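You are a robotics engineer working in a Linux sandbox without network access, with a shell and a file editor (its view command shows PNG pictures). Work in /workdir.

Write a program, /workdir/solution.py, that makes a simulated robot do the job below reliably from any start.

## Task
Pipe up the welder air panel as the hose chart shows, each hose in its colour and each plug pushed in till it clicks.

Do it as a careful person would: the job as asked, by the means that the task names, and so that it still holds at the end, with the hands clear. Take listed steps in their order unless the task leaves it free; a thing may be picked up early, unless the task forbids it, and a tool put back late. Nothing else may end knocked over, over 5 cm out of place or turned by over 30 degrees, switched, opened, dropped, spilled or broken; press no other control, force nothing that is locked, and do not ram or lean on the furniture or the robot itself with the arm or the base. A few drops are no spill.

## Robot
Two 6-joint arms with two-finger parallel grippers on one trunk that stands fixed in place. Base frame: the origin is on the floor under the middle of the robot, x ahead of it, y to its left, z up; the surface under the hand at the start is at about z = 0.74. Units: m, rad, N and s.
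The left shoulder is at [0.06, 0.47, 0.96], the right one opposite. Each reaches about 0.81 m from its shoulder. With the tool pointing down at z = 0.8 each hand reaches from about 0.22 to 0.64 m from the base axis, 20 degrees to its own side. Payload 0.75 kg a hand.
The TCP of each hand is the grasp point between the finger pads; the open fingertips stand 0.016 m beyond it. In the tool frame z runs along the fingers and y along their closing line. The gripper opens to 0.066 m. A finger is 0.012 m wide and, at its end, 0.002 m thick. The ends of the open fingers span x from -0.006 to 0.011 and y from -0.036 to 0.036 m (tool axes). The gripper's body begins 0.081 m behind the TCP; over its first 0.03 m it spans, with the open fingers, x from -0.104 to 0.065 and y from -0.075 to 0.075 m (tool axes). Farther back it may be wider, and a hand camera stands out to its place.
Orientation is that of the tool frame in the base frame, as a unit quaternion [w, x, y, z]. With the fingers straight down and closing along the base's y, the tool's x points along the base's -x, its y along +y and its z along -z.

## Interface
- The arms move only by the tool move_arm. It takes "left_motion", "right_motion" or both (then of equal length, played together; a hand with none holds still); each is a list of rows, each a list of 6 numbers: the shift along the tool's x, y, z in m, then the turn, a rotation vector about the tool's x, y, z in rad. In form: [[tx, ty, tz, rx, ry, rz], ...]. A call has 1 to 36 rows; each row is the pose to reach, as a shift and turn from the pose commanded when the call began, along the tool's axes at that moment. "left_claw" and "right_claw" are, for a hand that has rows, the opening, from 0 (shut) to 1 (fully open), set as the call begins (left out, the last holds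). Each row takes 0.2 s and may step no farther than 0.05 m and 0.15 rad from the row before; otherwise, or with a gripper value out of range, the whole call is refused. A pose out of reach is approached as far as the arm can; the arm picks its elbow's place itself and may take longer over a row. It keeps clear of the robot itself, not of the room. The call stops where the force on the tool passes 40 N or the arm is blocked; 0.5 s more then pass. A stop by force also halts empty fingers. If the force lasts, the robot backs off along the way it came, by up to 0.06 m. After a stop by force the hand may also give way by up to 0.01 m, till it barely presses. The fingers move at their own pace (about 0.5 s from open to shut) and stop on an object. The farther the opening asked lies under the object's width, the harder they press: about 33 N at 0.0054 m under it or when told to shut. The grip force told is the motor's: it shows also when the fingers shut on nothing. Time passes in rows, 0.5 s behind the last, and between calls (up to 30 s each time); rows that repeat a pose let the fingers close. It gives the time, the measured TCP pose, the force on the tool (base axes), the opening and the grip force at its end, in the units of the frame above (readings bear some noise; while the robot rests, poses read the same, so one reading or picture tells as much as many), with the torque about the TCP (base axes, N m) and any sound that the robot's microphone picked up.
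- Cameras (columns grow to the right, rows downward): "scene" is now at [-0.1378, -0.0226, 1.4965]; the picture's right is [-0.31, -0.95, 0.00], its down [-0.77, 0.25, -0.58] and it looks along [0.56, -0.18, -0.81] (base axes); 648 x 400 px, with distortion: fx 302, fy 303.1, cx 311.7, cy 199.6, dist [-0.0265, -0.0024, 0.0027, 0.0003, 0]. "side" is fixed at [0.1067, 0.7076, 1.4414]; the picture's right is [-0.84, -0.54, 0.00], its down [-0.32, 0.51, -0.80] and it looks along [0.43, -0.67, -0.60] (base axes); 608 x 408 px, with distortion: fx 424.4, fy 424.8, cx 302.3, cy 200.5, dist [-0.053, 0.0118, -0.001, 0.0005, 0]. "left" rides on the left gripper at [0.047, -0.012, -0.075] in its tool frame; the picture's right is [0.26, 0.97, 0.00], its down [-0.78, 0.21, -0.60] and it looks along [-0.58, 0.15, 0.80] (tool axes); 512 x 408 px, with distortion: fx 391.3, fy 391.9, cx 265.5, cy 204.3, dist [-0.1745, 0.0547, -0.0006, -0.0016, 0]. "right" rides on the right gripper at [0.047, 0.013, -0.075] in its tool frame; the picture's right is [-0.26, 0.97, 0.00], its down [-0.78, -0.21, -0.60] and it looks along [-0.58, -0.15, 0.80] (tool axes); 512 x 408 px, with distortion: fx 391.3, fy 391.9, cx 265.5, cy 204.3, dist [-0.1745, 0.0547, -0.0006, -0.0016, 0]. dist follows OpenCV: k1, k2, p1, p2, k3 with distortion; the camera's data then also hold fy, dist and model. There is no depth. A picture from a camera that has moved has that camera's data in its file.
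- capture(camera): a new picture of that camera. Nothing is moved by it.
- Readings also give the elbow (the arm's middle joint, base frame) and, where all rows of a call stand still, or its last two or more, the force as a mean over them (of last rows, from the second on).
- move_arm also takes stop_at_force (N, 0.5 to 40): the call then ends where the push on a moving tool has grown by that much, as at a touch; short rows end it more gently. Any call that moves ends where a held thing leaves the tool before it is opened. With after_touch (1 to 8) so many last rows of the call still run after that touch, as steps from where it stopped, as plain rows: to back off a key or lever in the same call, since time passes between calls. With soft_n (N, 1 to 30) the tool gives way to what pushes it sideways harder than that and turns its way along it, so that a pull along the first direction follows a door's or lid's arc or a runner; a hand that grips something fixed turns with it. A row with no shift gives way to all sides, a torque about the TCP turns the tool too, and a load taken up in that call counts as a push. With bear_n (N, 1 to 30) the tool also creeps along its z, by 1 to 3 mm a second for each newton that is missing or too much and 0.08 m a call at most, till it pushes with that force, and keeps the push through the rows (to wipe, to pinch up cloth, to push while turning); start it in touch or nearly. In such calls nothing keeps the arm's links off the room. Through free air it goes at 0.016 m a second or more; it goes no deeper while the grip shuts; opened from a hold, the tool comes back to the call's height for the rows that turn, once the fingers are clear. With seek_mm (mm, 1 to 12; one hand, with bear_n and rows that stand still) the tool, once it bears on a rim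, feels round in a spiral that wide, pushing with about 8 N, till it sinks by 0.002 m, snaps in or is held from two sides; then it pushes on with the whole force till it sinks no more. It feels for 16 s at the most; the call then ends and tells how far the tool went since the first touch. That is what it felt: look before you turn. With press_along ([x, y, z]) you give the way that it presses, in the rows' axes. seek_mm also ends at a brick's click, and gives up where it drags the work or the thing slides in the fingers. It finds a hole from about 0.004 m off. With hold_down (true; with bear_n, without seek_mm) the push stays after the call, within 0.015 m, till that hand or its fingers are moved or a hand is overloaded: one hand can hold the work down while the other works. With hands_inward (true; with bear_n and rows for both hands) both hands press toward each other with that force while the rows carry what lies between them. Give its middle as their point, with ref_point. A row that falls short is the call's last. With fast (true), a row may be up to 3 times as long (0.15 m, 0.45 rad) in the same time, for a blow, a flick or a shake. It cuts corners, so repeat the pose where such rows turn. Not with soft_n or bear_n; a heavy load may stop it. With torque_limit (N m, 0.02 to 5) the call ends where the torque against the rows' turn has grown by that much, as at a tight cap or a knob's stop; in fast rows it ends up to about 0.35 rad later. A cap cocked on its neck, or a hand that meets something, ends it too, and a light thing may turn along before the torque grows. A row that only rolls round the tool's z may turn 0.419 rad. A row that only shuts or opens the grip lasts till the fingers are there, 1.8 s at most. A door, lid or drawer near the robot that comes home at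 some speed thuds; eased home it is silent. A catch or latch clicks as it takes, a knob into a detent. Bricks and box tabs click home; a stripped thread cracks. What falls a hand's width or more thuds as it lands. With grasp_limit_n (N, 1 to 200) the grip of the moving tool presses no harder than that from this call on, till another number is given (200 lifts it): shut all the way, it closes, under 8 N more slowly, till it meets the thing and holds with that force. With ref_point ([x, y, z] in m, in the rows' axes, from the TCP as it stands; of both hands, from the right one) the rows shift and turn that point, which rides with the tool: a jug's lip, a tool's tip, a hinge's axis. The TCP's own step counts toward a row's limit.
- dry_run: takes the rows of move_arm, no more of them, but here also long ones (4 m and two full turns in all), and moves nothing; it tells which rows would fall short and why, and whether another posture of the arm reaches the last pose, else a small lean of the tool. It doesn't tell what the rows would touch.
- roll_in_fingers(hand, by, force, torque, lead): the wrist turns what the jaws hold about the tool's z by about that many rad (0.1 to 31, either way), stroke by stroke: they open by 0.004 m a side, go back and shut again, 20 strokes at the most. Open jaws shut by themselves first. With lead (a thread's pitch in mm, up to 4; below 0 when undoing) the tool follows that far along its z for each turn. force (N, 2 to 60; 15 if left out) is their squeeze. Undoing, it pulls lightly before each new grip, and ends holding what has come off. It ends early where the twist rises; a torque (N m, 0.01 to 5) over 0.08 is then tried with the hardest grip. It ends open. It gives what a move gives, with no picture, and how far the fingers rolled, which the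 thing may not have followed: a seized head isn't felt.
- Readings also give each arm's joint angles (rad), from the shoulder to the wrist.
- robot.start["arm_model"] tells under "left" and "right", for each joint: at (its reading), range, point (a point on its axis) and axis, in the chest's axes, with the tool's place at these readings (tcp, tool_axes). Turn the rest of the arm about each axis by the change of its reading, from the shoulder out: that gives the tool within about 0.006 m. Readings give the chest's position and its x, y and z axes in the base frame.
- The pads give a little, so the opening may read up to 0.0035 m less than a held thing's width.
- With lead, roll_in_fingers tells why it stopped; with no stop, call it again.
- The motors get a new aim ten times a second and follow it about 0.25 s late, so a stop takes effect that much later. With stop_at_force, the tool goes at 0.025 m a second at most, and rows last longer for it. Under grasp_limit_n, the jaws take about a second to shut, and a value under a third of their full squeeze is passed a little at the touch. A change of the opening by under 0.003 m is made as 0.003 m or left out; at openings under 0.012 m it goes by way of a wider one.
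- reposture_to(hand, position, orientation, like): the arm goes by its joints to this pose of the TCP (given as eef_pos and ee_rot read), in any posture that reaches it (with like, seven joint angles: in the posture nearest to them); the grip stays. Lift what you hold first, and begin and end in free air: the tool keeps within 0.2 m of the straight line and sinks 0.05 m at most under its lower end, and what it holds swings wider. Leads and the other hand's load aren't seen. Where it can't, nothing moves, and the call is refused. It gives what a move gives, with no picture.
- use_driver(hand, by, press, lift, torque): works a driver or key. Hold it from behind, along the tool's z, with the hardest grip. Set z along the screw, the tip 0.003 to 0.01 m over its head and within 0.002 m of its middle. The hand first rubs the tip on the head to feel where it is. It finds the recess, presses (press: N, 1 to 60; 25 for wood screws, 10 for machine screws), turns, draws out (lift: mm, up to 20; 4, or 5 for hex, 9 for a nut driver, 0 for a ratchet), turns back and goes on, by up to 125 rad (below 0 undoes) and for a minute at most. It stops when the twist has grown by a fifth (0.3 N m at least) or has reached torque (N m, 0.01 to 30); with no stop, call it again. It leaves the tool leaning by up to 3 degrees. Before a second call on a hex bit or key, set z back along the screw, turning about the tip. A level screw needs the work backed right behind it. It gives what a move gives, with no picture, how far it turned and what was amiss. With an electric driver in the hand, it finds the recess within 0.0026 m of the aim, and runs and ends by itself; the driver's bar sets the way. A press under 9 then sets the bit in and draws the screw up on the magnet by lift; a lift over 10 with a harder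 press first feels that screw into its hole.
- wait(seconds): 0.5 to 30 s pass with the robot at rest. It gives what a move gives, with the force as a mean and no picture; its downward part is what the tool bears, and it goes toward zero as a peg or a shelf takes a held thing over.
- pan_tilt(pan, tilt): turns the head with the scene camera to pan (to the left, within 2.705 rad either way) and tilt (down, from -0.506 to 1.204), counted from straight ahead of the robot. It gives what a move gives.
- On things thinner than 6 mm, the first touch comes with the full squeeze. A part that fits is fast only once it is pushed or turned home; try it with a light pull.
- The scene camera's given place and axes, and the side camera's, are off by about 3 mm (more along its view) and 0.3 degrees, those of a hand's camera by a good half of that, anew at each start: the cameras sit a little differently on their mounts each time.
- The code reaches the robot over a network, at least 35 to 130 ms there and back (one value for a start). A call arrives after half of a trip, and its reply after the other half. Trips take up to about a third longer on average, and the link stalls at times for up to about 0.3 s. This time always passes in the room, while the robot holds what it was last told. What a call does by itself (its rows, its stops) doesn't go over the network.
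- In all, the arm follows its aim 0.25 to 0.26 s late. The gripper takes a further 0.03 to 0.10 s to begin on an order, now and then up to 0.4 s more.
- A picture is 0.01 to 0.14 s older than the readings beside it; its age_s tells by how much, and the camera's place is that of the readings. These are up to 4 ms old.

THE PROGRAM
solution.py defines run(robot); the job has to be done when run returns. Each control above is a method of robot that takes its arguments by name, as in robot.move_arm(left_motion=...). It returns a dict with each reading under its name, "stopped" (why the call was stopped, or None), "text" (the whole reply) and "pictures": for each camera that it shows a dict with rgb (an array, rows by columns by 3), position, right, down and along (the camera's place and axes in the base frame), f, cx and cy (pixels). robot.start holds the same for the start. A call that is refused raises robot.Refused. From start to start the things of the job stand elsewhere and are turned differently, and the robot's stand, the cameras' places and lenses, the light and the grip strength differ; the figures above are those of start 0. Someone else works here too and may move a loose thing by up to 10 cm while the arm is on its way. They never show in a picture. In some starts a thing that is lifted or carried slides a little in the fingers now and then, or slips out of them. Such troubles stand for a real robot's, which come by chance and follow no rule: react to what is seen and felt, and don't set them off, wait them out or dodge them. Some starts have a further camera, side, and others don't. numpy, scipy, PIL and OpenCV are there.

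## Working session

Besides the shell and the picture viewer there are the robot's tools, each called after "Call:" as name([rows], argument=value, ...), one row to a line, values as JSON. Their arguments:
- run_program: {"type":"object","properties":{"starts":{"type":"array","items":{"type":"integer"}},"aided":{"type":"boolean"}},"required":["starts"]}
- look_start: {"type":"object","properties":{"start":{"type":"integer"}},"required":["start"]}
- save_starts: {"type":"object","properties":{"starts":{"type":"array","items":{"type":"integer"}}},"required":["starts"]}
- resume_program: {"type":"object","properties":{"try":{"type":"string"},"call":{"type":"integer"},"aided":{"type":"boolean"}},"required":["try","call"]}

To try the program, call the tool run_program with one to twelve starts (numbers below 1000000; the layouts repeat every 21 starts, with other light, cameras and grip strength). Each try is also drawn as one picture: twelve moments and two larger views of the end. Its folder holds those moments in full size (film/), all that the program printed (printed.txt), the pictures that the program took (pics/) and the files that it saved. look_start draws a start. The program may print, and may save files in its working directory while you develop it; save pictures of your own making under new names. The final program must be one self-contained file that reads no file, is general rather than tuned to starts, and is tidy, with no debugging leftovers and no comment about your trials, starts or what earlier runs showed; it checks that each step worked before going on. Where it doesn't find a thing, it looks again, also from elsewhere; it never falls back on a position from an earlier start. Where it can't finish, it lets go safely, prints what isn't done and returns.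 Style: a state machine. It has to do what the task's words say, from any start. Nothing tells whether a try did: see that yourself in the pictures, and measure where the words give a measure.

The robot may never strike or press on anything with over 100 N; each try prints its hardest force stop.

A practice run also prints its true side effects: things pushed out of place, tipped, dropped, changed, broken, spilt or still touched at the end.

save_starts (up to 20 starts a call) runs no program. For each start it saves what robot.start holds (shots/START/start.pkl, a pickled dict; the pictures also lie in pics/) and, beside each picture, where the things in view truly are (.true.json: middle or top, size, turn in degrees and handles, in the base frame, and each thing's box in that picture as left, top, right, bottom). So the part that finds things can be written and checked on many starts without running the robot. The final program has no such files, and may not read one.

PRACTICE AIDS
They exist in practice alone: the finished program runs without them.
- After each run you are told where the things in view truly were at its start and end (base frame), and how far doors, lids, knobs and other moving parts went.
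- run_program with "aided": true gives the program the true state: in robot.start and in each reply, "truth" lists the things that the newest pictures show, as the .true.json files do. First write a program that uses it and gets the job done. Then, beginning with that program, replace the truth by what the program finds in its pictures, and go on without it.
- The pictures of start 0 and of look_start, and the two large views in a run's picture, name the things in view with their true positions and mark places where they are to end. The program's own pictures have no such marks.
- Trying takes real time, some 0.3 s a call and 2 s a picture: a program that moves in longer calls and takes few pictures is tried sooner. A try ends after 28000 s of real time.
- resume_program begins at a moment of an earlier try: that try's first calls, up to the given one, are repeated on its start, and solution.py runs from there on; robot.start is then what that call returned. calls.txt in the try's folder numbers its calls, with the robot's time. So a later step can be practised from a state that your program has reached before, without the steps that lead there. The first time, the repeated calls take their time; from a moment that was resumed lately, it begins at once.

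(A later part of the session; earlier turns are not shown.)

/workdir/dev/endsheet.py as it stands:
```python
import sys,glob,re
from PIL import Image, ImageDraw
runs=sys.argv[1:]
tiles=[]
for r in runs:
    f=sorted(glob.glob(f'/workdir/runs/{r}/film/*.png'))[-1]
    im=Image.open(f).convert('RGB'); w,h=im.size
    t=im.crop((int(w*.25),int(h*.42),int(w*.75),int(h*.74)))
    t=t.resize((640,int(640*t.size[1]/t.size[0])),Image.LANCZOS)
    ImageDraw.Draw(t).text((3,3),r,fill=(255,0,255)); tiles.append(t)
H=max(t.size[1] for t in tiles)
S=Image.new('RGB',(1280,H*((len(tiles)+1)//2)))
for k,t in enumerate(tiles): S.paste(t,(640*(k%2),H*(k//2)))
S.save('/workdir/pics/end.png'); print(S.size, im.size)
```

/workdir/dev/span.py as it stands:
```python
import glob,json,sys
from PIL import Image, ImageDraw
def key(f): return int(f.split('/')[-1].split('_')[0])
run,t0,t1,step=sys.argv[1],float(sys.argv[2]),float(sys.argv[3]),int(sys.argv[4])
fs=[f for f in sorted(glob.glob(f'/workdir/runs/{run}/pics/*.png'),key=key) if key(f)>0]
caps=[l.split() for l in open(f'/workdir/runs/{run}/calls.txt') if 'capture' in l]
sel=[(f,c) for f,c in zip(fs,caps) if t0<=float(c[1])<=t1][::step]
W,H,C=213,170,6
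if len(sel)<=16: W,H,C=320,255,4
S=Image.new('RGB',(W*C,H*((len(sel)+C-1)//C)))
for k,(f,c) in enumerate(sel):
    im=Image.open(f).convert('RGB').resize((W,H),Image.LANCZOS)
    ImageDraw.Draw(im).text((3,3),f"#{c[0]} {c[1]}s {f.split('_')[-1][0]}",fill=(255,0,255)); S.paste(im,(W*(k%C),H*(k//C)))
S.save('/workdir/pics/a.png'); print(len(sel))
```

Call:
run_program(starts=[194,195,196,197,198,199,200,201,202,203,204,205])

```text
start 194: the program ran to its end; ended at 1535 s after 1119 calls; force stops 5, the hardest at 40 N; side effects: none; picture: runs/045_start194/film.png
truly, at the start (base frame, m): blue air hose middle [0.304, 0.158, 0.744]; blue hose plug middle [0.415, 0.183, 0.748], turned -90.0 degrees; blue hose plug middle [0.415, 0.135, 0.748], turned -90.0 degrees; red air hose middle [0.314, 0.238, 0.744]; red hose plug middle [0.422, 0.275, 0.748], turned -84.0 degrees; red hose plug middle [0.427, 0.227, 0.748], turned -84.0 degrees; yellow air hose middle [0.287, 0.011, 0.744]; yellow hose plug middle [0.388, 0.061, 0.748], turned -76.0 degrees; yellow hose plug middle [0.399, 0.014, 0.748], turned -76.0 degrees; black air hose middle [0.318, -0.149, 0.744]; black hose plug middle [0.43, -0.134, 0.748], turned -95.0 degrees; black hose plug middle [0.426, -0.181, 0.748], turned -95.0 degrees; green air hose middle [0.398, -0.092, 0.744]; green hose plug middle [0.509, -0.067, 0.748], turned -89.0 degrees; green hose plug middle [0.509, -0.115, 0.748], turned -89.0 degrees; yellow air hose middle [0.381, -0.385, 0.748]
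truly, at the end (base frame, m): blue air hose middle [0.442, 0.181, 0.78]; blue hose plug middle [0.538, 0.113, 0.79], turned -91.0 degrees; blue hose plug middle [0.538, 0.25, 0.79], turned -89.0 degrees; red air hose middle [0.43, 0.181, 0.769]; red hose plug middle [0.539, 0.209, 0.79], turned -91.0 degrees; red hose plug middle [0.538, 0.155, 0.79], turned -90.0 degrees; yellow air hose middle [0.445, -0.003, 0.78]; yellow hose plug middle [0.538, -0.079, 0.79], turned -92.0 degrees; yellow hose plug middle [0.539, 0.07, 0.79], turned -89.0 degrees; black air hose middle [0.429, -0.018, 0.777]; black hose plug middle [0.537, -0.037, 0.789], turned 90.0 degrees; black hose plug middle [0.539, 0.017, 0.79], turned 90.0 degrees; green air hose middle [0.442, -0.158, 0.772]; green hose plug middle [0.537, -0.121, 0.79], turned 91.0 degrees; green hose plug middle [0.537, -0.217, 0.79], turned 89.0 degrees; yellow air hose middle [0.453, -0.191, 0.778]
ALL seated 16 setbacks 20 clock 1535 real 2199

start 195: the program ran to its end; ended at 997 s after 783 calls; force stops 1, the hardest at 40 N; side effects: none; picture: runs/045_start195/film.png
truly, at the start (base frame, m): blue air hose middle [0.324, 0.179, 0.744]; blue hose plug middle [0.436, 0.201, 0.748], turned -91.0 degrees; blue hose plug middle [0.435, 0.153, 0.748], turned -91.0 degrees; red air hose middle [0.284, 0.332, 0.744]; red hose plug middle [0.396, 0.32, 0.748], turned -108.0 degrees; red hose plug middle [0.381, 0.275, 0.748], turned -108.0 degrees; yellow air hose middle [0.397, 0.081, 0.744]; yellow hose plug middle [0.508, 0.104, 0.748], turned -91.0 degrees; yellow hose plug middle [0.507, 0.056, 0.748], turned -91.0 degrees; black air hose middle [0.388, -0.097, 0.744];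 black hose plug middle [0.501, -0.082, 0.748], turned -95.0 degrees; black hose plug middle [0.497, -0.13, 0.748], turned -95.0 degrees; green air hose middle [0.302, 0.002, 0.744]; green hose plug middle [0.415, 0.002, 0.748], turned -102.0 degrees; green hose plug middle [0.405, -0.045, 0.748], turned -102.0 degrees; yellow air hose middle [0.307, -0.292, 0.747]
truly, at the end (base frame, m): blue air hose middle [0.443, 0.231, 0.78]; blue hose plug middle [0.539, 0.163, 0.79], turned -91.0 degrees; blue hose plug middle [0.539, 0.3, 0.79], turned -89.0 degrees; red air hose middle [0.43, 0.231, 0.769]; red hose plug middle [0.539, 0.259, 0.79], turned -90.0 degrees; red hose plug middle [0.538, 0.205, 0.79], turned -90.0 degrees; yellow air hose middle [0.446, 0.047, 0.78]; yellow hose plug middle [0.538, -0.029, 0.79], turned -90.0 degrees; yellow hose plug middle [0.539, 0.121, 0.79], turned -89.0 degrees; black air hose middle [0.429, 0.032, 0.775]; black hose plug middle [0.539, 0.067, 0.79], turned -90.0 degrees; black hose plug middle [0.538, 0.013, 0.79], turned -89.0 degrees; green air hose middle [0.431, -0.118, 0.77]; green hose plug middle [0.539, -0.071, 0.79], turned -89.0 degrees; green hose plug middle [0.539, -0.167, 0.79], turned -90.0 degrees; yellow air hose middle [0.441, -0.163, 0.777]
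ALL seated 16 setbacks 6 clock 997 real 1508

start 196: the program ran to its end; ended at 1125 s after 833 calls; force stops 2, the hardest at 40 N; side effects: none; picture: runs/045_start196/film.png
truly, at the start (base frame, m): blue air hose middle [0.273, 0.274, 0.744]; blue hose plug middle [0.373, 0.327, 0.748], turned -74.0 degrees; blue hose plug middle [0.386, 0.281, 0.748], turned -74.0 degrees; red air hose middle [0.383, 0.425, 0.744]; red hose plug middle [0.493, 0.401, 0.748], turned -114.0 degrees; red hose plug middle [0.474, 0.357, 0.748], turned -114.0 degrees; yellow air hose middle [0.401, 0.172, 0.744]; yellow hose plug middle [0.512, 0.197, 0.748], turned -90.0 degrees; yellow hose plug middle [0.512, 0.149, 0.748], turned -90.0 degrees; black air hose middle [0.363, -0.006, 0.744]; black hose plug middle [0.474, 0.016, 0.748], turned -91.0 degrees; black hose plug middle [0.473, -0.032, 0.748], turned -91.0 degrees; green air hose middle [0.315, 0.095, 0.744]; green hose plug middle [0.423, 0.128, 0.748], turned -85.0 degrees; green hose plug middle [0.427, 0.08, 0.748], turned -85.0 degrees; yellow air hose middle [0.333, -0.206, 0.744]
truly, at the end (base frame, m): blue air hose middle [0.443, 0.332, 0.781]; blue hose plug middle [0.539, 0.263, 0.79], turned -91.0 degrees; blue hose plug middle [0.539, 0.401, 0.79], turned -89.0 degrees; red air hose middle [0.431, 0.331, 0.769]; red hose plug middle [0.539, 0.359, 0.79], turned -90.0 degrees; red hose plug middle [0.539, 0.305, 0.79], turned -90.0 degrees; yellow air hose middle [0.435, 0.146, 0.773]; yellow hose plug middle [0.539, 0.221, 0.79], turned -89.0 degrees; yellow hose plug middle [0.538, 0.071, 0.79], turned -91.0 degrees; black air hose middle [0.434, 0.141, 0.775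]; black hose plug middle [0.539, 0.113, 0.79], turned -91.0 degrees; black hose plug middle [0.539, 0.167, 0.79], turned -89.0 degrees; green air hose middle [0.43, -0.019, 0.773]; green hose plug middle [0.539, 0.029, 0.79], turned -90.0 degrees; green hose plug middle [0.537, -0.067, 0.79], turned -90.0 degrees; yellow air hose middle [0.439, -0.067, 0.784]
ALL seated 16 setbacks 6 clock 1125 real 1548

start 197: the program ran to its end; ended at 861 s after 652 calls; force stops 5, the hardest at 40 N; side effects: none; picture: runs/045_start197/film.png
truly, at the start (base frame, m): blue air hose middle [0.382, 0.161, 0.744]; blue hose plug middle [0.496, 0.162, 0.748], turned -102.0 degrees; blue hose plug middle [0.486, 0.115, 0.748], turned -102.0 degrees; red air hose middle [0.363, 0.281, 0.744]; red hose plug middle [0.467, 0.327, 0.748], turned -78.0 degrees; red hose plug middle [0.477, 0.28, 0.748], turned -78.0 degrees; yellow air hose middle [0.278, 0.004, 0.747]; yellow hose plug middle [0.382, 0.051, 0.749], turned -77.0 degrees; yellow hose plug middle [0.39, 0.004, 0.748], turned -79.0 degrees; black air hose middle [0.383, -0.116, 0.744]; black hose plug middle [0.496, -0.127, 0.748], turned -108.0 degrees; black hose plug middle [0.481, -0.172, 0.748], turned -108.0 degrees; green air hose middle [0.383, 0.006, 0.744]; green hose plug middle [0.497, 0.007, 0.748], turned -103.0 degrees; green hose plug middle [0.487, -0.04, 0.748], turned -102.0 degrees; yellow air hose middle [0.272, -0.395, 0.744]
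truly, at the end (base frame, m): blue air hose middle [0.443, 0.181, 0.781]; blue hose plug middle [0.538, 0.113, 0.79], turned -91.0 degrees; blue hose plug middle [0.539, 0.251, 0.79], turned -89.0 degrees; red air hose middle [0.43, 0.181, 0.771]; red hose plug middle [0.539, 0.209, 0.79], turned -90.0 degrees; red hose plug middle [0.539, 0.155, 0.79], turned -90.0 degrees; yellow air hose middle [0.447, -0.007, 0.783]; yellow hose plug middle [0.539, -0.079, 0.79], turned -92.0 degrees; yellow hose plug middle [0.538, 0.07, 0.79], turned -89.0 degrees; black air hose middle [0.431, -0.009, 0.768]; black hose plug middle [0.539, 0.017, 0.79], turned -90.0 degrees; black hose plug middle [0.538, -0.037, 0.79], turned -89.0 degrees; green air hose middle [0.43, -0.169, 0.772]; green hose plug middle [0.538, -0.121, 0.79], turned -90.0 degrees; green hose plug middle [0.538, -0.217, 0.79], turned -90.0 degrees; yellow air hose middle [0.441, -0.215, 0.78]
ALL seated 16 setbacks 0 clock 860 real 1339

start 198: the program ran to its end; ended at 1271 s after 928 calls; force stops 1, the hardest at 40 N; side effects: none; picture: runs/045_start198/film.png
truly, at the start (base frame, m): blue air hose middle [0.311, 0.125, 0.744]; blue hose plug middle [0.422, 0.153, 0.748], turned -88.0 degrees; blue hose plug middle [0.423, 0.105, 0.748], turned -88.0 degrees; red air hose middle [0.274, 0.29, 0.744]; red hose plug middle [0.387, 0.278, 0.748], turned -108.0 degrees; red hose plug middle [0.372, 0.233, 0.748], turned -108.0 degrees; yellow air hose middle [0.365, 0.009, 0.748]; yellow hose plug middle [0.461, 0.061, 0.748], turned -71.0 degrees; yellow hose plug middle [0.471, 0.043, 0.748], turned -66.0 degrees; black air hose middle [0.329, -0.082, 0.744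]; black hose plug middle [0.436, -0.128, 0.748], turned -125.0 degrees; black hose plug middle [0.398, -0.169, 0.748], turned -127.0 degrees; green air hose middle [0.338, 0.021, 0.753]; green hose plug middle [0.437, -0.02, 0.75], turned 77.0 degrees; green hose plug middle [0.426, -0.043, 0.749], turned 46.0 degrees; yellow air hose middle [0.38, -0.383, 0.744]
truly, at the end (base frame, m): blue air hose middle [0.442, 0.181, 0.78]; blue hose plug middle [0.539, 0.113, 0.79], turned -91.0 degrees; blue hose plug middle [0.538, 0.25, 0.79], turned -89.0 degrees; red air hose middle [0.43, 0.181, 0.769]; red hose plug middle [0.539, 0.209, 0.79], turned -90.0 degrees; red hose plug middle [0.538, 0.155, 0.79], turned -90.0 degrees; yellow air hose middle [0.446, -0.003, 0.779]; yellow hose plug middle [0.538, -0.079, 0.79], turned -92.0 degrees; yellow hose plug middle [0.538, 0.07, 0.79], turned -89.0 degrees; black air hose middle [0.43, -0.018, 0.775]; black hose plug middle [0.539, 0.017, 0.79], turned -90.0 degrees; black hose plug middle [0.539, -0.037, 0.79], turned -90.0 degrees; green air hose middle [0.43, -0.168, 0.776]; green hose plug middle [0.538, -0.217, 0.79], turned 90.0 degrees; green hose plug middle [0.539, -0.121, 0.79], turned 90.0 degrees; yellow air hose middle [0.44, -0.215, 0.782]
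ALL seated 16 setbacks 9 clock 1271 real 1800

start 199: the program ran to its end; ended at 1032 s after 785 calls; force stops 2, the hardest at 40 N; side effects: none; picture: runs/045_start199/film.png
truly, at the start (base frame, m): blue air hose middle [0.312, 0.276, 0.749]; blue hose plug middle [0.419, 0.293, 0.749], turned 106.0 degrees; blue hose plug middle [0.414, 0.237, 0.748], turned 64.0 degrees; red air hose middle [0.268, 0.319, 0.744]; red hose plug middle [0.369, 0.367, 0.748], turned -77.0 degrees; red hose plug middle [0.382, 0.321, 0.748], turned -77.0 degrees; yellow air hose middle [0.34, 0.202, 0.744]; yellow hose plug middle [0.448, 0.169, 0.748], turned -120.0 degrees; yellow hose plug middle [0.424, 0.127, 0.748], turned -118.0 degrees; black air hose middle [0.392, -0.045, 0.744]; black hose plug middle [0.503, -0.026, 0.748], turned -92.0 degrees; black hose plug middle [0.501, -0.073, 0.748], turned -92.0 degrees; green air hose middle [0.349, 0.031, 0.744]; green hose plug middle [0.453, 0.077, 0.748], turned -78.0 degrees; green hose plug middle [0.463, 0.03, 0.748], turned -78.0 degrees; yellow air hose middle [0.319, -0.185, 0.752]
truly, at the end (base frame, m): blue air hose middle [0.442, 0.281, 0.786]; blue hose plug middle [0.538, 0.35, 0.79], turned 91.0 degrees; blue hose plug middle [0.539, 0.213, 0.79], turned 89.0 degrees; red air hose middle [0.429, 0.282, 0.774]; red hose plug middle [0.539, 0.309, 0.79], turned -90.0 degrees; red hose plug middle [0.538, 0.255, 0.79], turned -90.0 degrees; yellow air hose middle [0.446, 0.094, 0.786]; yellow hose plug middle [0.538, 0.17, 0.79], turned 91.0 degrees; yellow hose plug middle [0.538, 0.021, 0.79], turned 89.0 degrees; black air hose middle [0.429, 0.09, 0.773]; black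 hose plug middle [0.538, 0.117, 0.79], turned -91.0 degrees; black hose plug middle [0.538, 0.063, 0.79], turned -90.0 degrees; green air hose middle [0.436, -0.07, 0.782]; green hose plug middle [0.539, -0.117, 0.79], turned -90.0 degrees; green hose plug middle [0.538, -0.022, 0.79], turned -89.0 degrees; yellow air hose middle [0.432, -0.118, 0.777]
ALL seated 16 setbacks 4 clock 1032 real 1516

start 200: the program ran to its end; ended at 1028 s after 734 calls; force stops 6, the hardest at 40 N; side effects: none; picture: runs/045_start200/film.png
truly, at the start (base frame, m): blue air hose middle [0.286, 0.197, 0.744]; blue hose plug middle [0.378, 0.264, 0.748], turned -66.0 degrees; blue hose plug middle [0.397, 0.22, 0.748], turned -66.0 degrees; red air hose middle [0.299, 0.345, 0.744]; red hose plug middle [0.41, 0.367, 0.748], turned -91.0 degrees; red hose plug middle [0.409, 0.319, 0.748], turned -91.0 degrees; yellow air hose middle [0.398, 0.202, 0.752]; yellow hose plug middle [0.503, 0.162, 0.748], turned -123.0 degrees; yellow hose plug middle [0.476, 0.122, 0.748], turned -123.0 degrees; black air hose middle [0.316, -0.028, 0.744]; black hose plug middle [0.431, -0.021, 0.748], turned -98.0 degrees; black hose plug middle [0.421, -0.068, 0.748], turned -98.0 degrees; green air hose middle [0.285, 0.049, 0.744]; green hose plug middle [0.394, 0.078, 0.748], turned -87.0 degrees; green hose plug middle [0.398, 0.03, 0.748], turned -89.0 degrees; yellow air hose middle [0.359, -0.28, 0.744]
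truly, at the end (base frame, m): blue air hose middle [0.441, 0.281, 0.779]; blue hose plug middle [0.539, 0.213, 0.79], turned -90.0 degrees; blue hose plug middle [0.537, 0.35, 0.79], turned -89.0 degrees; red air hose middle [0.43, 0.269, 0.78]; red hose plug middle [0.539, 0.255, 0.79], turned 90.0 degrees; red hose plug middle [0.539, 0.309, 0.79], turned 90.0 degrees; yellow air hose middle [0.449, 0.097, 0.786]; yellow hose plug middle [0.539, 0.021, 0.79], turned -91.0 degrees; yellow hose plug middle [0.538, 0.17, 0.79], turned -89.0 degrees; black air hose middle [0.43, 0.091, 0.771]; black hose plug middle [0.539, 0.117, 0.79], turned -90.0 degrees; black hose plug middle [0.538, 0.063, 0.79], turned -90.0 degrees; green air hose middle [0.43, -0.069, 0.776]; green hose plug middle [0.539, -0.117, 0.79], turned 90.0 degrees; green hose plug middle [0.538, -0.021, 0.79], turned 91.0 degrees; yellow air hose middle [0.44, -0.116, 0.781]
ALL seated 16 setbacks 3 clock 1028 real 1461

start 201: the program ran to its end; ended at 1672 s after 1129 calls; force stops 5, the hardest at 40 N; side effects: none; picture: runs/045_start201/film.png
truly, at the start (base frame, m): blue air hose middle [0.259, 0.105, 0.745]; blue hose plug middle [0.359, 0.162, 0.748], turned -74.0 degrees; blue hose plug middle [0.374, 0.099, 0.748], turned -81.0 degrees; red air hose middle [0.359, 0.263, 0.744]; red hose plug middle [0.47, 0.289, 0.748], turned -89.0 degrees; red hose plug middle [0.471, 0.241, 0.748], turned -89.0 degrees; yellow air hose middle [0.386, 0.097, 0.744]; yellow hose plug middle [0.498, 0.081, 0.748], turned -111.0 degrees; yellow hose plug middle [0.481, 0.036, 0.748], turned -111.0 degrees; black air hose middle [0.296, -0.185, 0.744]; black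 hose plug middle [0.39, -0.122, 0.748], turned -68.0 degrees; black hose plug middle [0.408, -0.166, 0.748], turned -68.0 degrees; green air hose middle [0.375, -0.085, 0.744]; green hose plug middle [0.481, -0.078, 0.748], turned -88.0 degrees; green hose plug middle [0.483, -0.126, 0.748], turned -89.0 degrees; yellow air hose middle [0.293, -0.345, 0.744]
truly, at the end (base frame, m): blue air hose middle [0.442, 0.181, 0.781]; blue hose plug middle [0.539, 0.113, 0.79], turned -91.0 degrees; blue hose plug middle [0.538, 0.251, 0.79], turned -89.0 degrees; red air hose middle [0.43, 0.18, 0.769]; red hose plug middle [0.538, 0.209, 0.79], turned -90.0 degrees; red hose plug middle [0.538, 0.155, 0.79], turned -90.0 degrees; yellow air hose middle [0.446, -0.004, 0.789]; yellow hose plug middle [0.539, -0.078, 0.79], turned -92.0 degrees; yellow hose plug middle [0.539, 0.071, 0.79], turned -89.0 degrees; black air hose middle [0.43, -0.008, 0.771]; black hose plug middle [0.538, -0.037, 0.789], turned 90.0 degrees; black hose plug middle [0.539, 0.017, 0.79], turned 90.0 degrees; green air hose middle [0.434, -0.155, 0.772]; green hose plug middle [0.539, -0.121, 0.79], turned -90.0 degrees; green hose plug middle [0.539, -0.217, 0.79], turned -90.0 degrees; yellow air hose middle [0.441, -0.214, 0.778]
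ALL seated 16 setbacks 14 clock 1672 real 2218

start 202: the program ran to its end; ended at 1153 s after 819 calls; force stops 2, the hardest at 40 N; side effects: none; picture: runs/045_start202/film.png
truly, at the start (base frame, m): blue air hose middle [0.374, 0.169, 0.744]; blue hose plug middle [0.487, 0.175, 0.748], turned -99.0 degrees; blue hose plug middle [0.48, 0.128, 0.748], turned -99.0 degrees; red air hose middle [0.344, 0.274, 0.744]; red hose plug middle [0.452, 0.309, 0.748], turned -85.0 degrees; red hose plug middle [0.457, 0.261, 0.748], turned -85.0 degrees; yellow air hose middle [0.348, 0.043, 0.744]; yellow hose plug middle [0.457, 0.072, 0.748], turned -87.0 degrees; yellow hose plug middle [0.46, 0.025, 0.748], turned -87.0 degrees; black air hose middle [0.394, -0.144, 0.744]; black hose plug middle [0.507, -0.129, 0.748], turned -95.0 degrees; black hose plug middle [0.503, -0.177, 0.748], turned -95.0 degrees; green air hose middle [0.288, -0.055, 0.744]; green hose plug middle [0.394, -0.015, 0.748], turned -82.0 degrees; green hose plug middle [0.401, -0.063, 0.748], turned -82.0 degrees; yellow air hose middle [0.328, -0.372, 0.744]
truly, at the end (base frame, m): blue air hose middle [0.442, 0.182, 0.781]; blue hose plug middle [0.538, 0.113, 0.79], turned -91.0 degrees; blue hose plug middle [0.539, 0.25, 0.79], turned -89.0 degrees; red air hose middle [0.43, 0.181, 0.769]; red hose plug middle [0.538, 0.209, 0.79], turned -91.0 degrees; red hose plug middle [0.538, 0.155, 0.79], turned -90.0 degrees; yellow air hose middle [0.446, -0.005, 0.788]; yellow hose plug middle [0.539, -0.079, 0.79], turned -92.0 degrees; yellow hose plug middle [0.538, 0.07, 0.79], turned -89.0 degrees; black air hose middle [0.43, -0.008, 0.771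]; black hose plug middle [0.539, -0.037, 0.79], turned 89.0 degrees; black hose plug middle [0.538, 0.017, 0.79], turned 89.0 degrees; green air hose middle [0.469, -0.201, 0.778]; green hose plug middle [0.538, -0.121, 0.79], turned 91.0 degrees; green hose plug middle [0.539, -0.217, 0.791], turned 89.0 degrees; yellow air hose middle [0.433, -0.217, 0.767]
ALL seated 16 setbacks 7 clock 1153 real 1649

start 203: the program ran to its end; ended at 889 s after 652 calls; force stops 3, the hardest at 40 N; side effects: none; picture: runs/045_start203/film.png
truly, at the start (base frame, m): blue air hose middle [0.335, 0.166, 0.744]; blue hose plug middle [0.449, 0.18, 0.748], turned -94.0 degrees; blue hose plug middle [0.443, 0.133, 0.748], turned -95.0 degrees; red air hose middle [0.365, 0.256, 0.744]; red hose plug middle [0.456, 0.322, 0.748], turned -67.0 degrees; red hose plug middle [0.477, 0.278, 0.748], turned -66.0 degrees; yellow air hose middle [0.3, 0.079, 0.747]; yellow hose plug middle [0.415, 0.061, 0.748], turned -110.0 degrees; yellow hose plug middle [0.389, 0.012, 0.748], turned -114.0 degrees; black air hose middle [0.288, -0.146, 0.747]; black hose plug middle [0.399, -0.126, 0.748], turned -92.0 degrees; black hose plug middle [0.398, -0.175, 0.748], turned -94.0 degrees; green air hose middle [0.382, 0.024, 0.744]; green hose plug middle [0.494, 0.041, 0.748], turned -94.0 degrees; green hose plug middle [0.492, -0.007, 0.748], turned -93.0 degrees; yellow air hose middle [0.386, -0.382, 0.744]
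truly, at the end (base frame, m): blue air hose middle [0.442, 0.18, 0.781]; blue hose plug middle [0.539, 0.113, 0.79], turned -90.0 degrees; blue hose plug middle [0.538, 0.25, 0.79], turned -89.0 degrees; red air hose middle [0.43, 0.18, 0.77]; red hose plug middle [0.538, 0.209, 0.79], turned -90.0 degrees; red hose plug middle [0.539, 0.155, 0.79], turned -90.0 degrees; yellow air hose middle [0.446, -0.005, 0.785]; yellow hose plug middle [0.538, -0.078, 0.79], turned -92.0 degrees; yellow hose plug middle [0.538, 0.07, 0.79], turned -89.0 degrees; black air hose middle [0.431, -0.008, 0.768]; black hose plug middle [0.539, 0.017, 0.79], turned -90.0 degrees; black hose plug middle [0.539, -0.037, 0.79], turned -90.0 degrees; green air hose middle [0.43, -0.168, 0.773]; green hose plug middle [0.539, -0.121, 0.79], turned -90.0 degrees; green hose plug middle [0.538, -0.217, 0.79], turned -90.0 degrees; yellow air hose middle [0.44, -0.217, 0.78]
ALL seated 16 setbacks 1 clock 889 real 1268

start 204: the program ran to its end; ended at 1126 s after 835 calls; force stops 5, the hardest at 40 N; side effects: none; picture: runs/045_start204/film.png
truly, at the start (base frame, m): blue air hose middle [0.34, 0.217, 0.744]; blue hose plug middle [0.441, 0.267, 0.748], turned -77.0 degrees; blue hose plug middle [0.455, 0.222, 0.748], turned -76.0 degrees; red air hose middle [0.387, 0.337, 0.744]; red hose plug middle [0.481, 0.4, 0.748], turned -68.0 degrees; red hose plug middle [0.499, 0.356, 0.748], turned -68.0 degrees; yellow air hose middle [0.332, 0.133, 0.744]; yellow hose plug middle [0.44, 0.173, 0.748], turned -81.0 degrees; yellow hose plug middle [0.443, 0.125, 0.748], turned -81.0 degrees; black air hose middle [0.341, -0.082, 0.747]; black hose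 plug middle [0.449, -0.055, 0.748], turned 111.0 degrees; black hose plug middle [0.446, -0.093, 0.75], turned 74.0 degrees; green air hose middle [0.356, -0.003, 0.744]; green hose plug middle [0.449, 0.057, 0.748], turned -72.0 degrees; green hose plug middle [0.471, 0.013, 0.748], turned -70.0 degrees; yellow air hose middle [0.38, -0.296, 0.744]
truly, at the end (base frame, m): blue air hose middle [0.443, 0.284, 0.78]; blue hose plug middle [0.539, 0.213, 0.79], turned -91.0 degrees; blue hose plug middle [0.539, 0.351, 0.79], turned -90.0 degrees; red air hose middle [0.43, 0.282, 0.769]; red hose plug middle [0.538, 0.309, 0.79], turned -90.0 degrees; red hose plug middle [0.539, 0.255, 0.79], turned -90.0 degrees; yellow air hose middle [0.436, 0.094, 0.767]; yellow hose plug middle [0.538, 0.171, 0.79], turned -89.0 degrees; yellow hose plug middle [0.539, 0.021, 0.79], turned -91.0 degrees; black air hose middle [0.462, 0.141, 0.783]; black hose plug middle [0.538, 0.064, 0.79], turned 89.0 degrees; black hose plug middle [0.538, 0.117, 0.79], turned 90.0 degrees; green air hose middle [0.438, -0.07, 0.774]; green hose plug middle [0.539, -0.021, 0.79], turned 91.0 degrees; green hose plug middle [0.538, -0.117, 0.79], turned 90.0 degrees; yellow air hose middle [0.439, -0.114, 0.788]
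ALL seated 16 setbacks 9 clock 1126 real 1616

start 205: the program ran to its end; ended at 862 s after 663 calls; force stops 0; side effects: none; picture: runs/045_start205/film.png
truly, at the start (base frame, m): blue air hose middle [0.322, 0.262, 0.744]; blue hose plug middle [0.421, 0.314, 0.748], turned -71.0 degrees; blue hose plug middle [0.437, 0.269, 0.748], turned -71.0 degrees; red air hose middle [0.335, 0.497, 0.744]; red hose plug middle [0.445, 0.469, 0.748], turned -117.0 degrees; red hose plug middle [0.423, 0.426, 0.748], turned -117.0 degrees; yellow air hose middle [0.256, 0.207, 0.747]; yellow hose plug middle [0.36, 0.239, 0.75], turned 113.0 degrees; yellow hose plug middle [0.362, 0.214, 0.748], turned 88.0 degrees; black air hose middle [0.289, 0.01, 0.744]; black hose plug middle [0.402, 0.021, 0.748], turned -97.0 degrees; black hose plug middle [0.397, -0.027, 0.748], turned -97.0 degrees; green air hose middle [0.324, 0.095, 0.744]; green hose plug middle [0.431, 0.132, 0.748], turned -82.0 degrees; green hose plug middle [0.437, 0.085, 0.748], turned -84.0 degrees; yellow air hose middle [0.26, -0.209, 0.744]
truly, at the end (base frame, m): blue air hose middle [0.391, 0.332, 0.783]; blue hose plug middle [0.488, 0.4, 0.79], turned 91.0 degrees; blue hose plug middle [0.488, 0.264, 0.79], turned 88.0 degrees; red air hose middle [0.379, 0.333, 0.774]; red hose plug middle [0.489, 0.359, 0.79], turned -90.0 degrees; red hose plug middle [0.488, 0.305, 0.79], turned -90.0 degrees; yellow air hose middle [0.397, 0.146, 0.781]; yellow hose plug middle [0.487, 0.22, 0.79], turned 92.0 degrees; yellow hose plug middle [0.488, 0.071, 0.79], turned 88.0 degrees; black air hose middle [0.383, 0.138, 0.781]; black hose plug middle [0.489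, 0.113, 0.79], turned -91.0 degrees; black hose plug middle [0.489, 0.167, 0.79], turned -90.0 degrees; green air hose middle [0.381, -0.019, 0.775]; green hose plug middle [0.489, -0.067, 0.79], turned 90.0 degrees; green hose plug middle [0.488, 0.029, 0.79], turned 90.0 degrees; yellow air hose middle [0.39, -0.066, 0.781]
ALL seated 16 setbacks 2 clock 862 real 1291
```

```bash
cd /workdir; python dev/endsheet.py $(cd runs; ls -d 045_*); for r in runs/045_*; do echo "$r $(grep -c '^SEEK' $r/trace.txt) seek, $(grep -c '^DRAG' $r/trace.txt) drag, $(grep -c '^UNPLUG' $r/trace.txt) unplug, thud $(grep -c thud $r/trace.txt)"; done; grep -h "^[a-z_]*, " runs/045_*/trace.txt | sed 's/, [a-z]* plug for port [0-9]*//; s/[0-9.]* mm/N mm/' | cut -c1-70 | sort | uniq -c | sort -rn
```

```text
(1280, 1536) (640, 400)
runs/045_start194 0 seek, 0 drag, 5 unplug, thud 0
runs/045_start195 0 seek, 0 drag, 1 unplug, thud 0
runs/045_start196 0 seek, 0 drag, 3 unplug, thud 0
runs/045_start197 0 seek, 0 drag, 0 unplug, thud 0
runs/045_start198 0 seek, 0 drag, 3 unplug, thud 0
runs/045_start199 0 seek, 0 drag, 2 unplug, thud 0
runs/045_start200 0 seek, 0 drag, 1 unplug, thud 0
runs/045_start201 4 seek, 0 drag, 1 unplug, thud 0
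runs/045_start202 0 seek, 0 drag, 1 unplug, thud 0
runs/045_start203 0 seek, 0 drag, 0 unplug, thud 0
runs/045_start204 0 seek, 0 drag, 2 unplug, thud 0
runs/045_start205 0 seek, 0 drag, 1 unplug, thud 0
      8 plan: there is no room for the fingers
      4 seek: the plug was not found
      3 grasp: the fingers closed to N mm
      1 relay: the hand did not arrive
      1 recover: the hand did not arrive
      1 push: the plug gives way in the fingers
      1 grasp: the fingers were held up
      1 align: the plug sits badly in the fingers
```

View /workdir/pics/end.png

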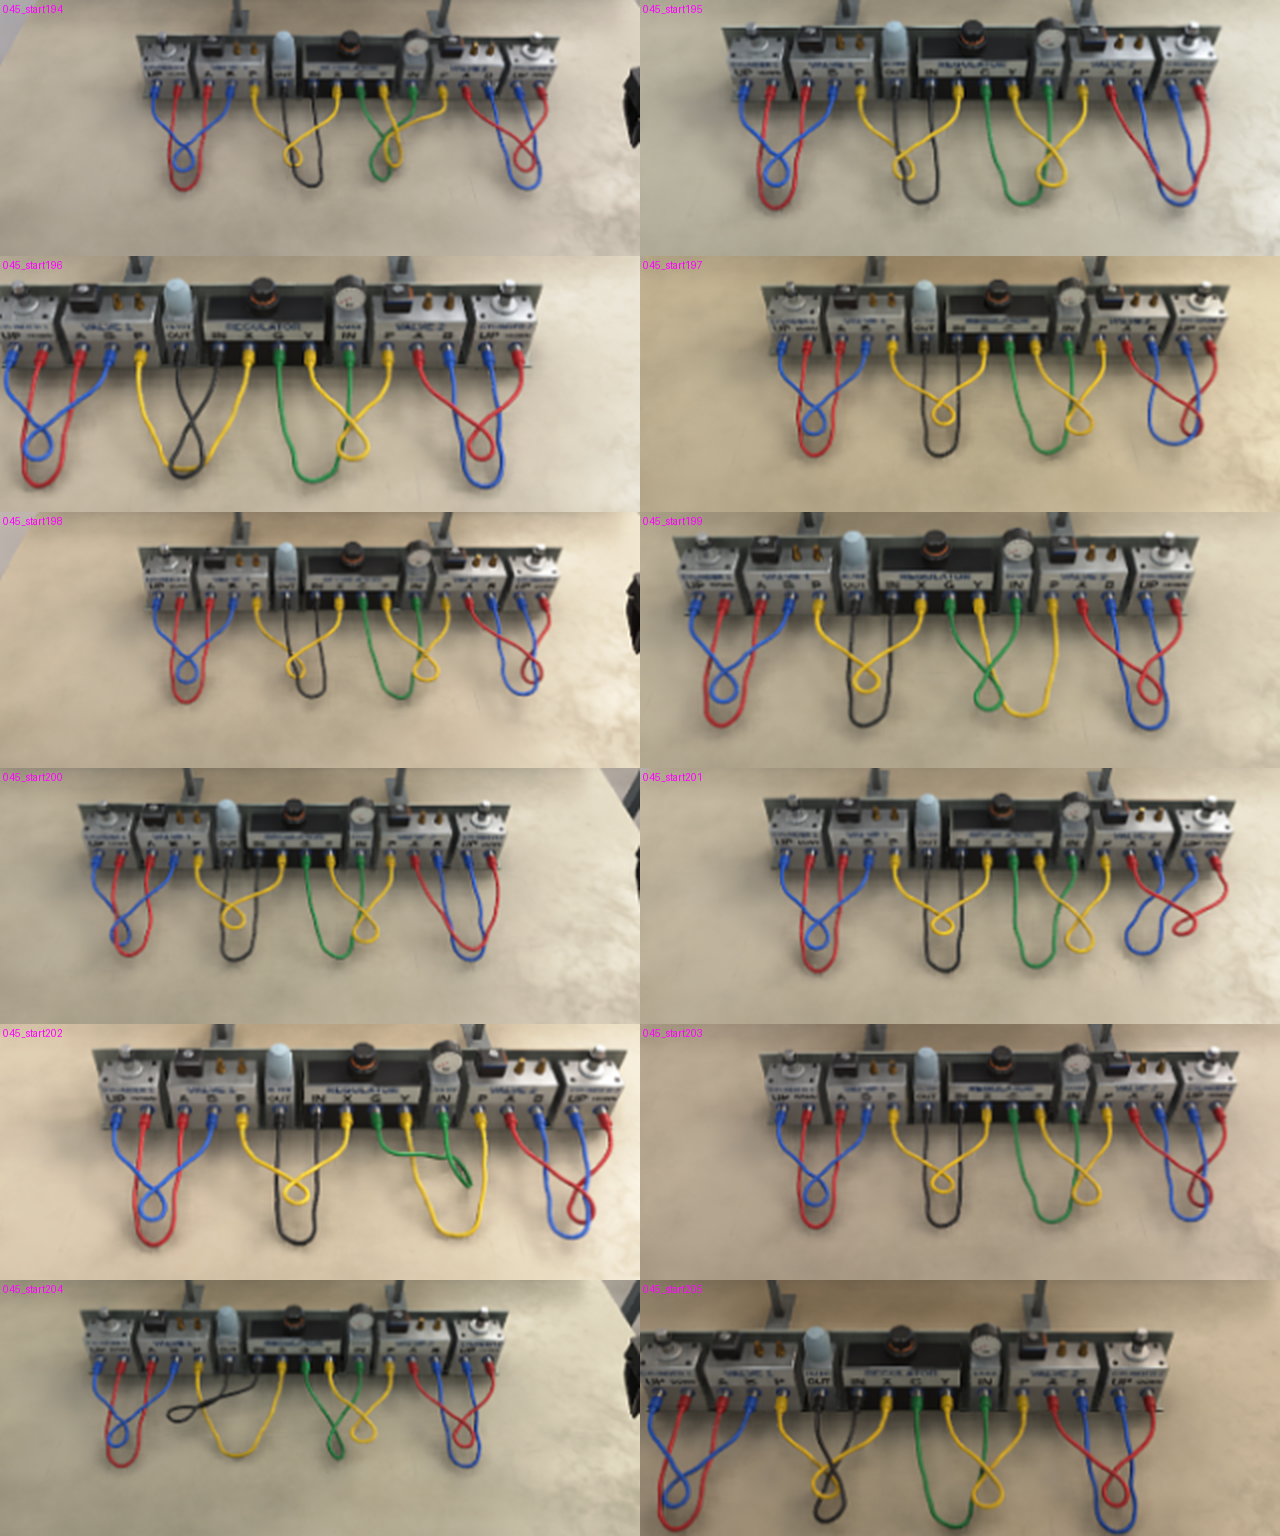

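```bash
cd /workdir/dev; cat t.sh; ./t.sh 045_start201 | cut -c1-200 | awk 'NR>0' | grep -n -i "seek\|search\|not found\|did not" | head -30
```

```text
#!/bin/bash
python tr.py "$@" | sed 's/\]o0/]/; s/ \[[0-9]* [a-z]* [-0-9.]* s[0-9.]*\]//g' | cut -c1-150
23: !t=897 #613 recover: the hand did not arrive
24: !t=959 #662 seek: the plug was not found
26: !t=1074 #726 seek: the plug was not found x2
29: !t=1212 #794 relay: the hand did not arrive
31: !t=1305 #861 seek: the plug was not found
```

```bash
cd /workdir/dev; ./t.sh 045_start201 | sed -n 15,48p
```

```text
blue0 t=539 #367 l 0.55 r0.06 o21 c7.1 at [-136 498 8]/14/0 s0.94 >[-55 461 8]o1 g14.4 {0.3,-0.3>14.6 f24/15!}
blue3 t=571 #395 l 0.55 c0.0 at [-101 496 6]/54/2 s1.00 g14.7 {-0.6,0.2>16.5 f32/17!}
yellow11 t=612 #427 r 0.55 r-0.06 c1.3 at [-144 -230 8]/-4/0 s0.98 >[-40 -261 8]o1 g14.4 {0.2,0.1>15.8 f32/13!}
yellow9 t=647 #458 r 0.55 c0.0 at [-138 -267 7]/-64/0 s0.91 g14.7 {0.4,-0.5>16.7 f32/14!}
blue14 t=729 #516 r 0.00 c0.0 at [-100 -307 8]/47/-0 s0.88 leash 97 >[-140 -328 8] g4.2
blue13 t=816 #570 r 0.00 c0.2 at [-170 -188 8]/69/-0 s0.77 leash 91 >[-140 -328 8] g4.2
blue13 t=891 #613 r 0.50 k0.4 o32 c9.2 at [-347 -112 8]/121/2 s0.94 leash 55 >[-140 -352 8] <#616   right hand out of reach, approached as far as the 
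 !t=891 #613 grasp: the fingers were held up
 !t=897 #613 recover: the hand did not arrive
 !t=959 #662 seek: the plug was not found
blue14 t=983 #667 r 0.00 c0.6 at [-303 -88 8]/119/1 s0.82 leash 73 >[-140 -328 8] g4.2
 !t=1074 #726 seek: the plug was not found x2
 !t=1152 #766 plan: there is no room for the fingers
blue14 t=1205 #794 r 0.00 c2.3 at [-336 -117 8]/143/0 s0.80 leash 85 >[-140 -328 8] <#798   right hand out of reach, approached as far as the arm can:
 !t=1212 #794 relay: the hand did not arrive
 SET_DOWN blue14 t=1218 #803
 !t=1305 #861 seek: the plug was not found
blue14 t=1326 #864 r 0.00 c2.1 at [-295 -473 9]/-123/1 s0.96 leash 61 >[-140 -352 8] g4.5
blue13 t=1364 #886 r 0.55 r0.06 c1.3 at [-168 -243 7]/62/2 s0.99 >[-63 -375 8] g15.0 {-0.2,0.0>17.0 f41/13!}
 RECALL blue14 t=1401 #918
blue13 t=1411 #922 r 0.55 r-0.24 c1.4 at [-12 -255 50]/0/-2 s0.86 RECALLED g14.7 {?,?>4.1 f22/-8 pop}
 SET_DOWN blue13 t=1421 #932 [none]
blue13 t=1452 #947 r 0.00 c0.1 at [-108 -191 8]/47/2 s1.01 leash 109 >[-140 -352 8] g4.5
blue13 t=1482 #965 r 0.45 r0.12 o21 c9.9 at [-131 -323 8]/28/1 s0.94 >[-32 -335 8] g14.7 {-0.0,-0.1>20.7 f58/13 STOP}
blue13 t=1523 #998 r 0.55 r-0.24 c1.3 at [-13 -255 50]/1/0 s0.84 g14.4 <#1006   heard:!> {?,?>17.2 f32/4}
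blue14 t=1542 #1013 r 0.55 r-0.06 k-0.2 o32 c5.4 at [-109 -387 8]/-22/-4 s0.94 g15.0 {-0.4,-0.3>16.5 f50/16! STOP}
red15 t=1581 #1048 r b-1 0.75 c4.7 at [-122 -350 7]/8/1 s0.95 >[-71 -481 8]o1 g14.7 {-0.0,0.2>15.0 f24/12!}
red12 t=1618 #1080 r 0.55 c0.9 at [-132 -558 7]/-104/0 s0.99 g14.7 {1.1,0.6>16.5 f32/13!}
 INSPECT  t=1646 #1106 [
```

```bash
cd /workdir; python dev/span.py 045_start201 860 1420 5
```

```text
23
```

View /workdir/pics/a.png

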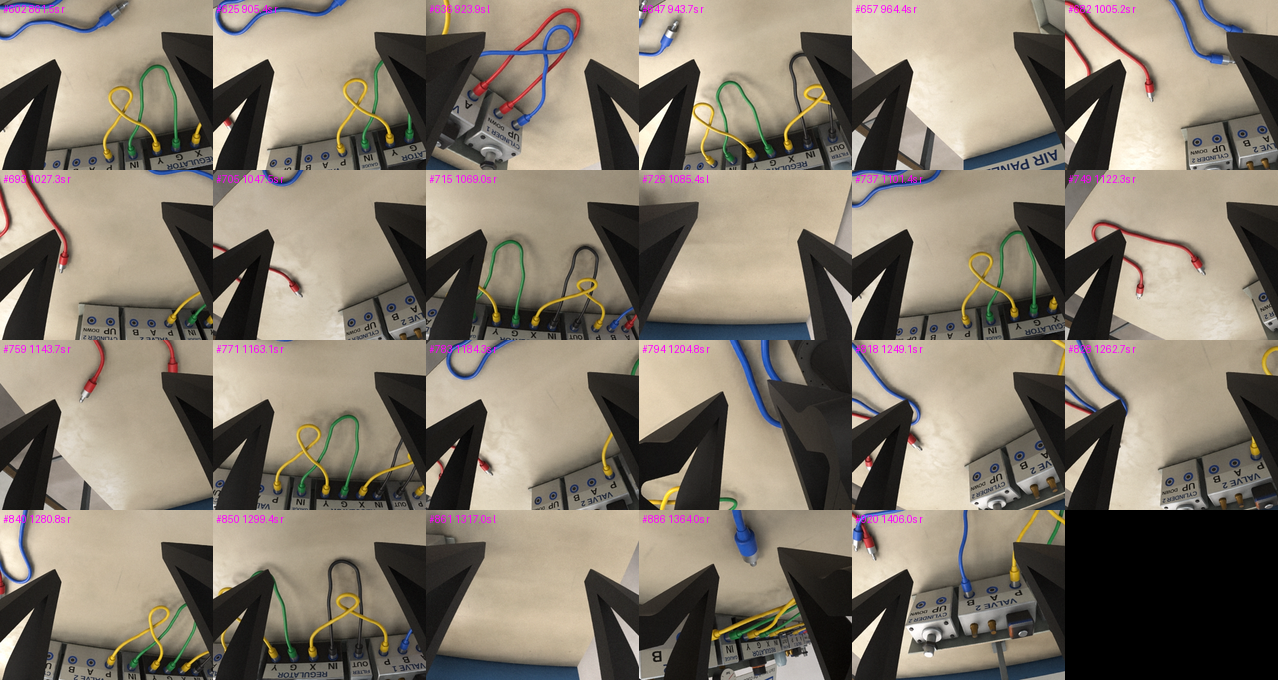

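```bash
cd /workdir; awk '/^GRASP blue14 t=729/{p=1} /^GRASP blue13 t=1364/{p=0} p' runs/045_start201/trace.txt | grep -v "feel err\|look rings\|    move [lr] " | cut -c1-165 | head -150
```

```text
GRASP blue14 t=729 #516 r b1 tilt 0.00 roll 0.00 skew 0.0 open 27 cost 0.0 at [-100 -307 8]/47/-0 s0.88 leash 97 land [-140 -328 8]/-0/0 s0.00 over 0
    grip gap 4.2 force 33.1
RELAY blue14 t=737 #525 
    grip gap 24.3 force 0.0
FIND blue14 t=748 #529 
       15 red [-126 -415 8]/-12/2 s1.00  
       13 blue [-152 -290 8]/49/3 s0.97  
       13 blue [-152 -262 8]/55/3 s1.01  
       12 red [-157 -557 8]/-56/2 s0.94  
       15 red [-127 -414 8]/-12/2 s1.00  
SEARCH blue14 t=756 #535 
    #537 capture scene 
      SPOTS ['[-168 -209]', '[-327 -164]', '[-105 289]']
      *14 blue [-170 -188 8]/69/2 s0.97  
CHOOSE  t=761 #539 
FIND blue14 t=761 #539 
       15 red [-126 -414 8]/-11/1 s0.91  
       13 blue [-170 -188 8]/71/4 s0.99  
       12 red [-157 -556 8]/-55/0 s0.92  
       15 red [-127 -415 8]/-11/2 s0.99  
       13 blue [-170 -188 7]/69/-0 s0.91  
SEARCH blue14 t=770 #545 
    #547 capture scene 
      SPOTS ['[-171 -200]', '[-105 289]', '[-330 -257]']
       13 blue [-170 -188 9]/69/2 s0.98  
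       15 red [-127 -415 8]/-11/1 s0.96  
       13 blue [-170 -188 8]/68/-1 s0.84  
       15 red [-127 -415 8]/-11/1 s0.88  
       13 blue [-171 -188 9]/70/2 s0.99  
       12 red [-158 -557 8]/-58/2 s0.98  
       15 red [-128 -415 8]/-12/0 s0.99  
       13 blue [-170 -189 8]/67/-2 s0.89  
       12 red [-157 -556 8]/-57/-0 s0.99  
       15 red [-127 -414 8]/-12/1 s0.99  
       13 blue [-170 -188 8]/68/-0 s0.80  
      *14 blue [-347 -148 8]/124/-1 s0.94  
CHOOSE  t=809 #567 
PLAN blue13 t=809 #567 
APPROACH blue13 t=809 #567 
      *13 blue [-170 -188 8]/69/-0 s0.77  
GRASP blue13 t=816 #570 r b1 tilt 0.00 roll 0.00 skew 0.0 open 27 cost 0.2 at [-170 -188 8]/69/-0 s0.77 leash 91 land [-140 -328 8]/-0/0 s0.00 over 0
    grip gap 4.2 force 33.3
RELAY blue13 t=823 #578 
    grip gap 24.3 force 0.0
FIND blue13 t=835 #582 
       15 red [-127 -415 8]/-12/1 s1.00  
       14 blue [-171 -227 8]/67/3 s0.99  
       12 red [-158 -556 8]/-56/-0 s0.95  
       15 red [-127 -415 8]/-12/2 s1.00  
SEARCH blue13 t=842 #588 
    #590 capture scene 
      SPOTS ['[-195 -182]', '[-306 -152]', '[-105 289]']
      *13 blue [-209 -147 9]/82/1 s0.98  
CHOOSE  t=847 #592 
FIND blue14 t=847 #592 
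       13 blue [-232 -127 8]/93/2 s0.95  
       13 blue [-292 -131 8]/97/-5 s0.84  
       12 red [-158 -556 8]/-56/0 s0.69  
       15 red [-127 -415 8]/-12/1 s0.97  
SEARCH blue14 t=856 #598 
    #600 capture scene 
      SPOTS ['[-267 -110]', '[-105 289]', '[-321 -170]']
      *14 blue [-287 -91 8]/113/-1 s0.97  
CHOOSE  t=861 #602 
PLAN blue13 t=861 #602 
APPROACH blue13 t=861 #602 
      *13 blue [-347 -111 8]/122/1 s0.96  
       14 blue [-286 -87 8]/114/2 s0.90  
CHOOSE  t=872 #606 
FIND blue13 t=872 #606 
       14 blue [-286 -90 8]/113/-0 s0.87  
       15 red [-127 -416 8]/-10/1 s0.94  
      *13 blue [-348 -114 9]/120/0 s1.03  
       14 blue [-288 -91 8]/114/0 s0.97  
CHOOSE  t=879 #610 
PLAN blue13 t=879 #610 
APPROACH blue13 t=879 #610 
      *13 blue [-347 -112 8]/121/2 s0.94  
GRASP blue13 t=891 #613 r b1 tilt 0.50 roll 0.00 skew 0.4 open 32 cost 9.2 at [-347 -112 8]/121/2 s0.94 leash 55 land [-140 -352 8]/-0/0 s0.00 over 0
    #616 move_arm  right hand out of reach, approached as far as the arm can: row 1 (row 1: the arm would meet the robot's body; short by 0.006 m and 0.0 rad)
    #617 move_arm  right hand out of reach, approached as far as the arm can: row 1 (row 1: the arm would meet the robot's body; short by 0.008 m and 0.0 rad)
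    #618 move_arm  right hand out of reach, approached as far as the arm can: row 1 (row 1: the arm would meet the robot's body; short by 0.01 m and 0.0 rad)
    #619 move_arm  right hand out of reach, approached as far as the arm can: row 1 (row 1: the arm would meet the robot's body; short by 0.013 m and 0.017 rad)
    #620 move_arm  right hand out of reach, approached as far as the arm can: row 1 (row 1: the arm would meet the robot's body; short by 0.014 m and 0.017 rad)
grasp, blue plug for port 14: the fingers were held up
RECOVER blue13 t=897 #620 
    grip gap 35.8 force 0.1
recover, blue plug for port 14: the hand did not arrive
CHOOSE  t=900 #622 
FIND blue13 t=900 #622 
    #623 reposture_to  
       14 blue [-303 -88 8]/119/-1 s0.98  
       15 red [-127 -415 8]/-11/1 s0.86  
SEARCH blue13 t=910 #629 
    #631 capture scene 
      SPOTS ['[-294 -101]', '[-105 289]', '[-312 -197]']
       14 blue [-303 -88 8]/119/-0 s0.99  
       15 red [-127 -415 8]/-11/1 s0.87  
      strays 2 from [-32 412] to [-22 422]
       15 red [-127 -415 8]/-11/2 s0.99  
       14 blue [-303 -88 8]/119/0 s0.92  
       12 red [-157 -556 8]/-57/1 s0.95  
       15 red [-127 -414 8]/-12/1 s1.02  
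SEEK blue13 t=959 #653 
       12 red [-157 -556 8]/-57/-1 s0.94  
seek, blue plug for port 14: the plug was not found
RECOVER blue13 t=970 #662 
CHOOSE  t=970 #662 
FIND blue14 t=970 #662 
      *14 blue [-303 -88 8]/119/1 s0.82  
CHOOSE  t=976 #665 
PLAN blue14 t=976 #665 
APPROACH blue14 t=976 #665 
       13 blue [-348 -113 8]/119/-0 s1.01  
GRASP blue14 t=983 #667 r b1 tilt 0.00 roll 0.00 skew 0.0 open 27 cost 0.6 at [-303 -88 8]/119/1 s0.82 leash 73 land [-140 -328 8]/-0/0 s0.00 over 0
    grip gap 4.2 force 33.3
RELAY blue14 t=991 #676 
    grip gap 24.3 force 0.0
FIND blue14 t=1004 #680 
       15 red [-127 -415 8]/-12/2 s1.00  
       13 blue [-158 -278 8]/67/0 s1.02  
       13 blue [-213 -218 8]/65/3 s0.98  
      *14 blue [-169 -244 8]/78/3 s0.98  
CHOOSE  t=1008 #684 
PLAN blue14 t=1008 #684 
APPROACH blue14 t=1008 #684 
CHOOSE  t=1017 #687 
FIND blue14 t=1017 #687 
       15 red [-127 -415 8]/-11/1 s0.98  
       15 red [-127 -415 8]/-12/1 s0.74  
SEARCH blue14 t=1027 #693 
    #695 capture scene 
      SPOTS ['[-321 -125]', '[-105 289]', '[-312 -206]']
       15 red [-127 -415 8]/-12/1 s0.97  
       12 red [-157 -556 8]/-59/1 s0.99  
       15 red [-127 -414 8]/-12/1 s0.99  
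       15 red [-127 -415 8]/-11/-1 s0.63  
       12 red [-157 -556 8]/-58/2 s0.85  
       15 red [-127 -414 8]/-12/1 s1.01  
       12 red [-158 -556 8]/-58/-0 s0.95  
SEEK blue14 t=1074 #717 
       12 red [-157 -556 7]/-57/-1 s0.95  
seek, blue plug for port 15: the plug was not found
RECOVER blue14 t=1085 #726 
CHOOSE  t=1085 #726 
FIND blue13 t=1085 #726 
       14 blue [-336 -116 8]/142/-4 s0.83  
       12 red [-158 -556 8]/-57/0 s0.60  
       15 red [-127 -415 8]/-11/1 s0.99  
SEARCH blue13 t=1096 #733 
```

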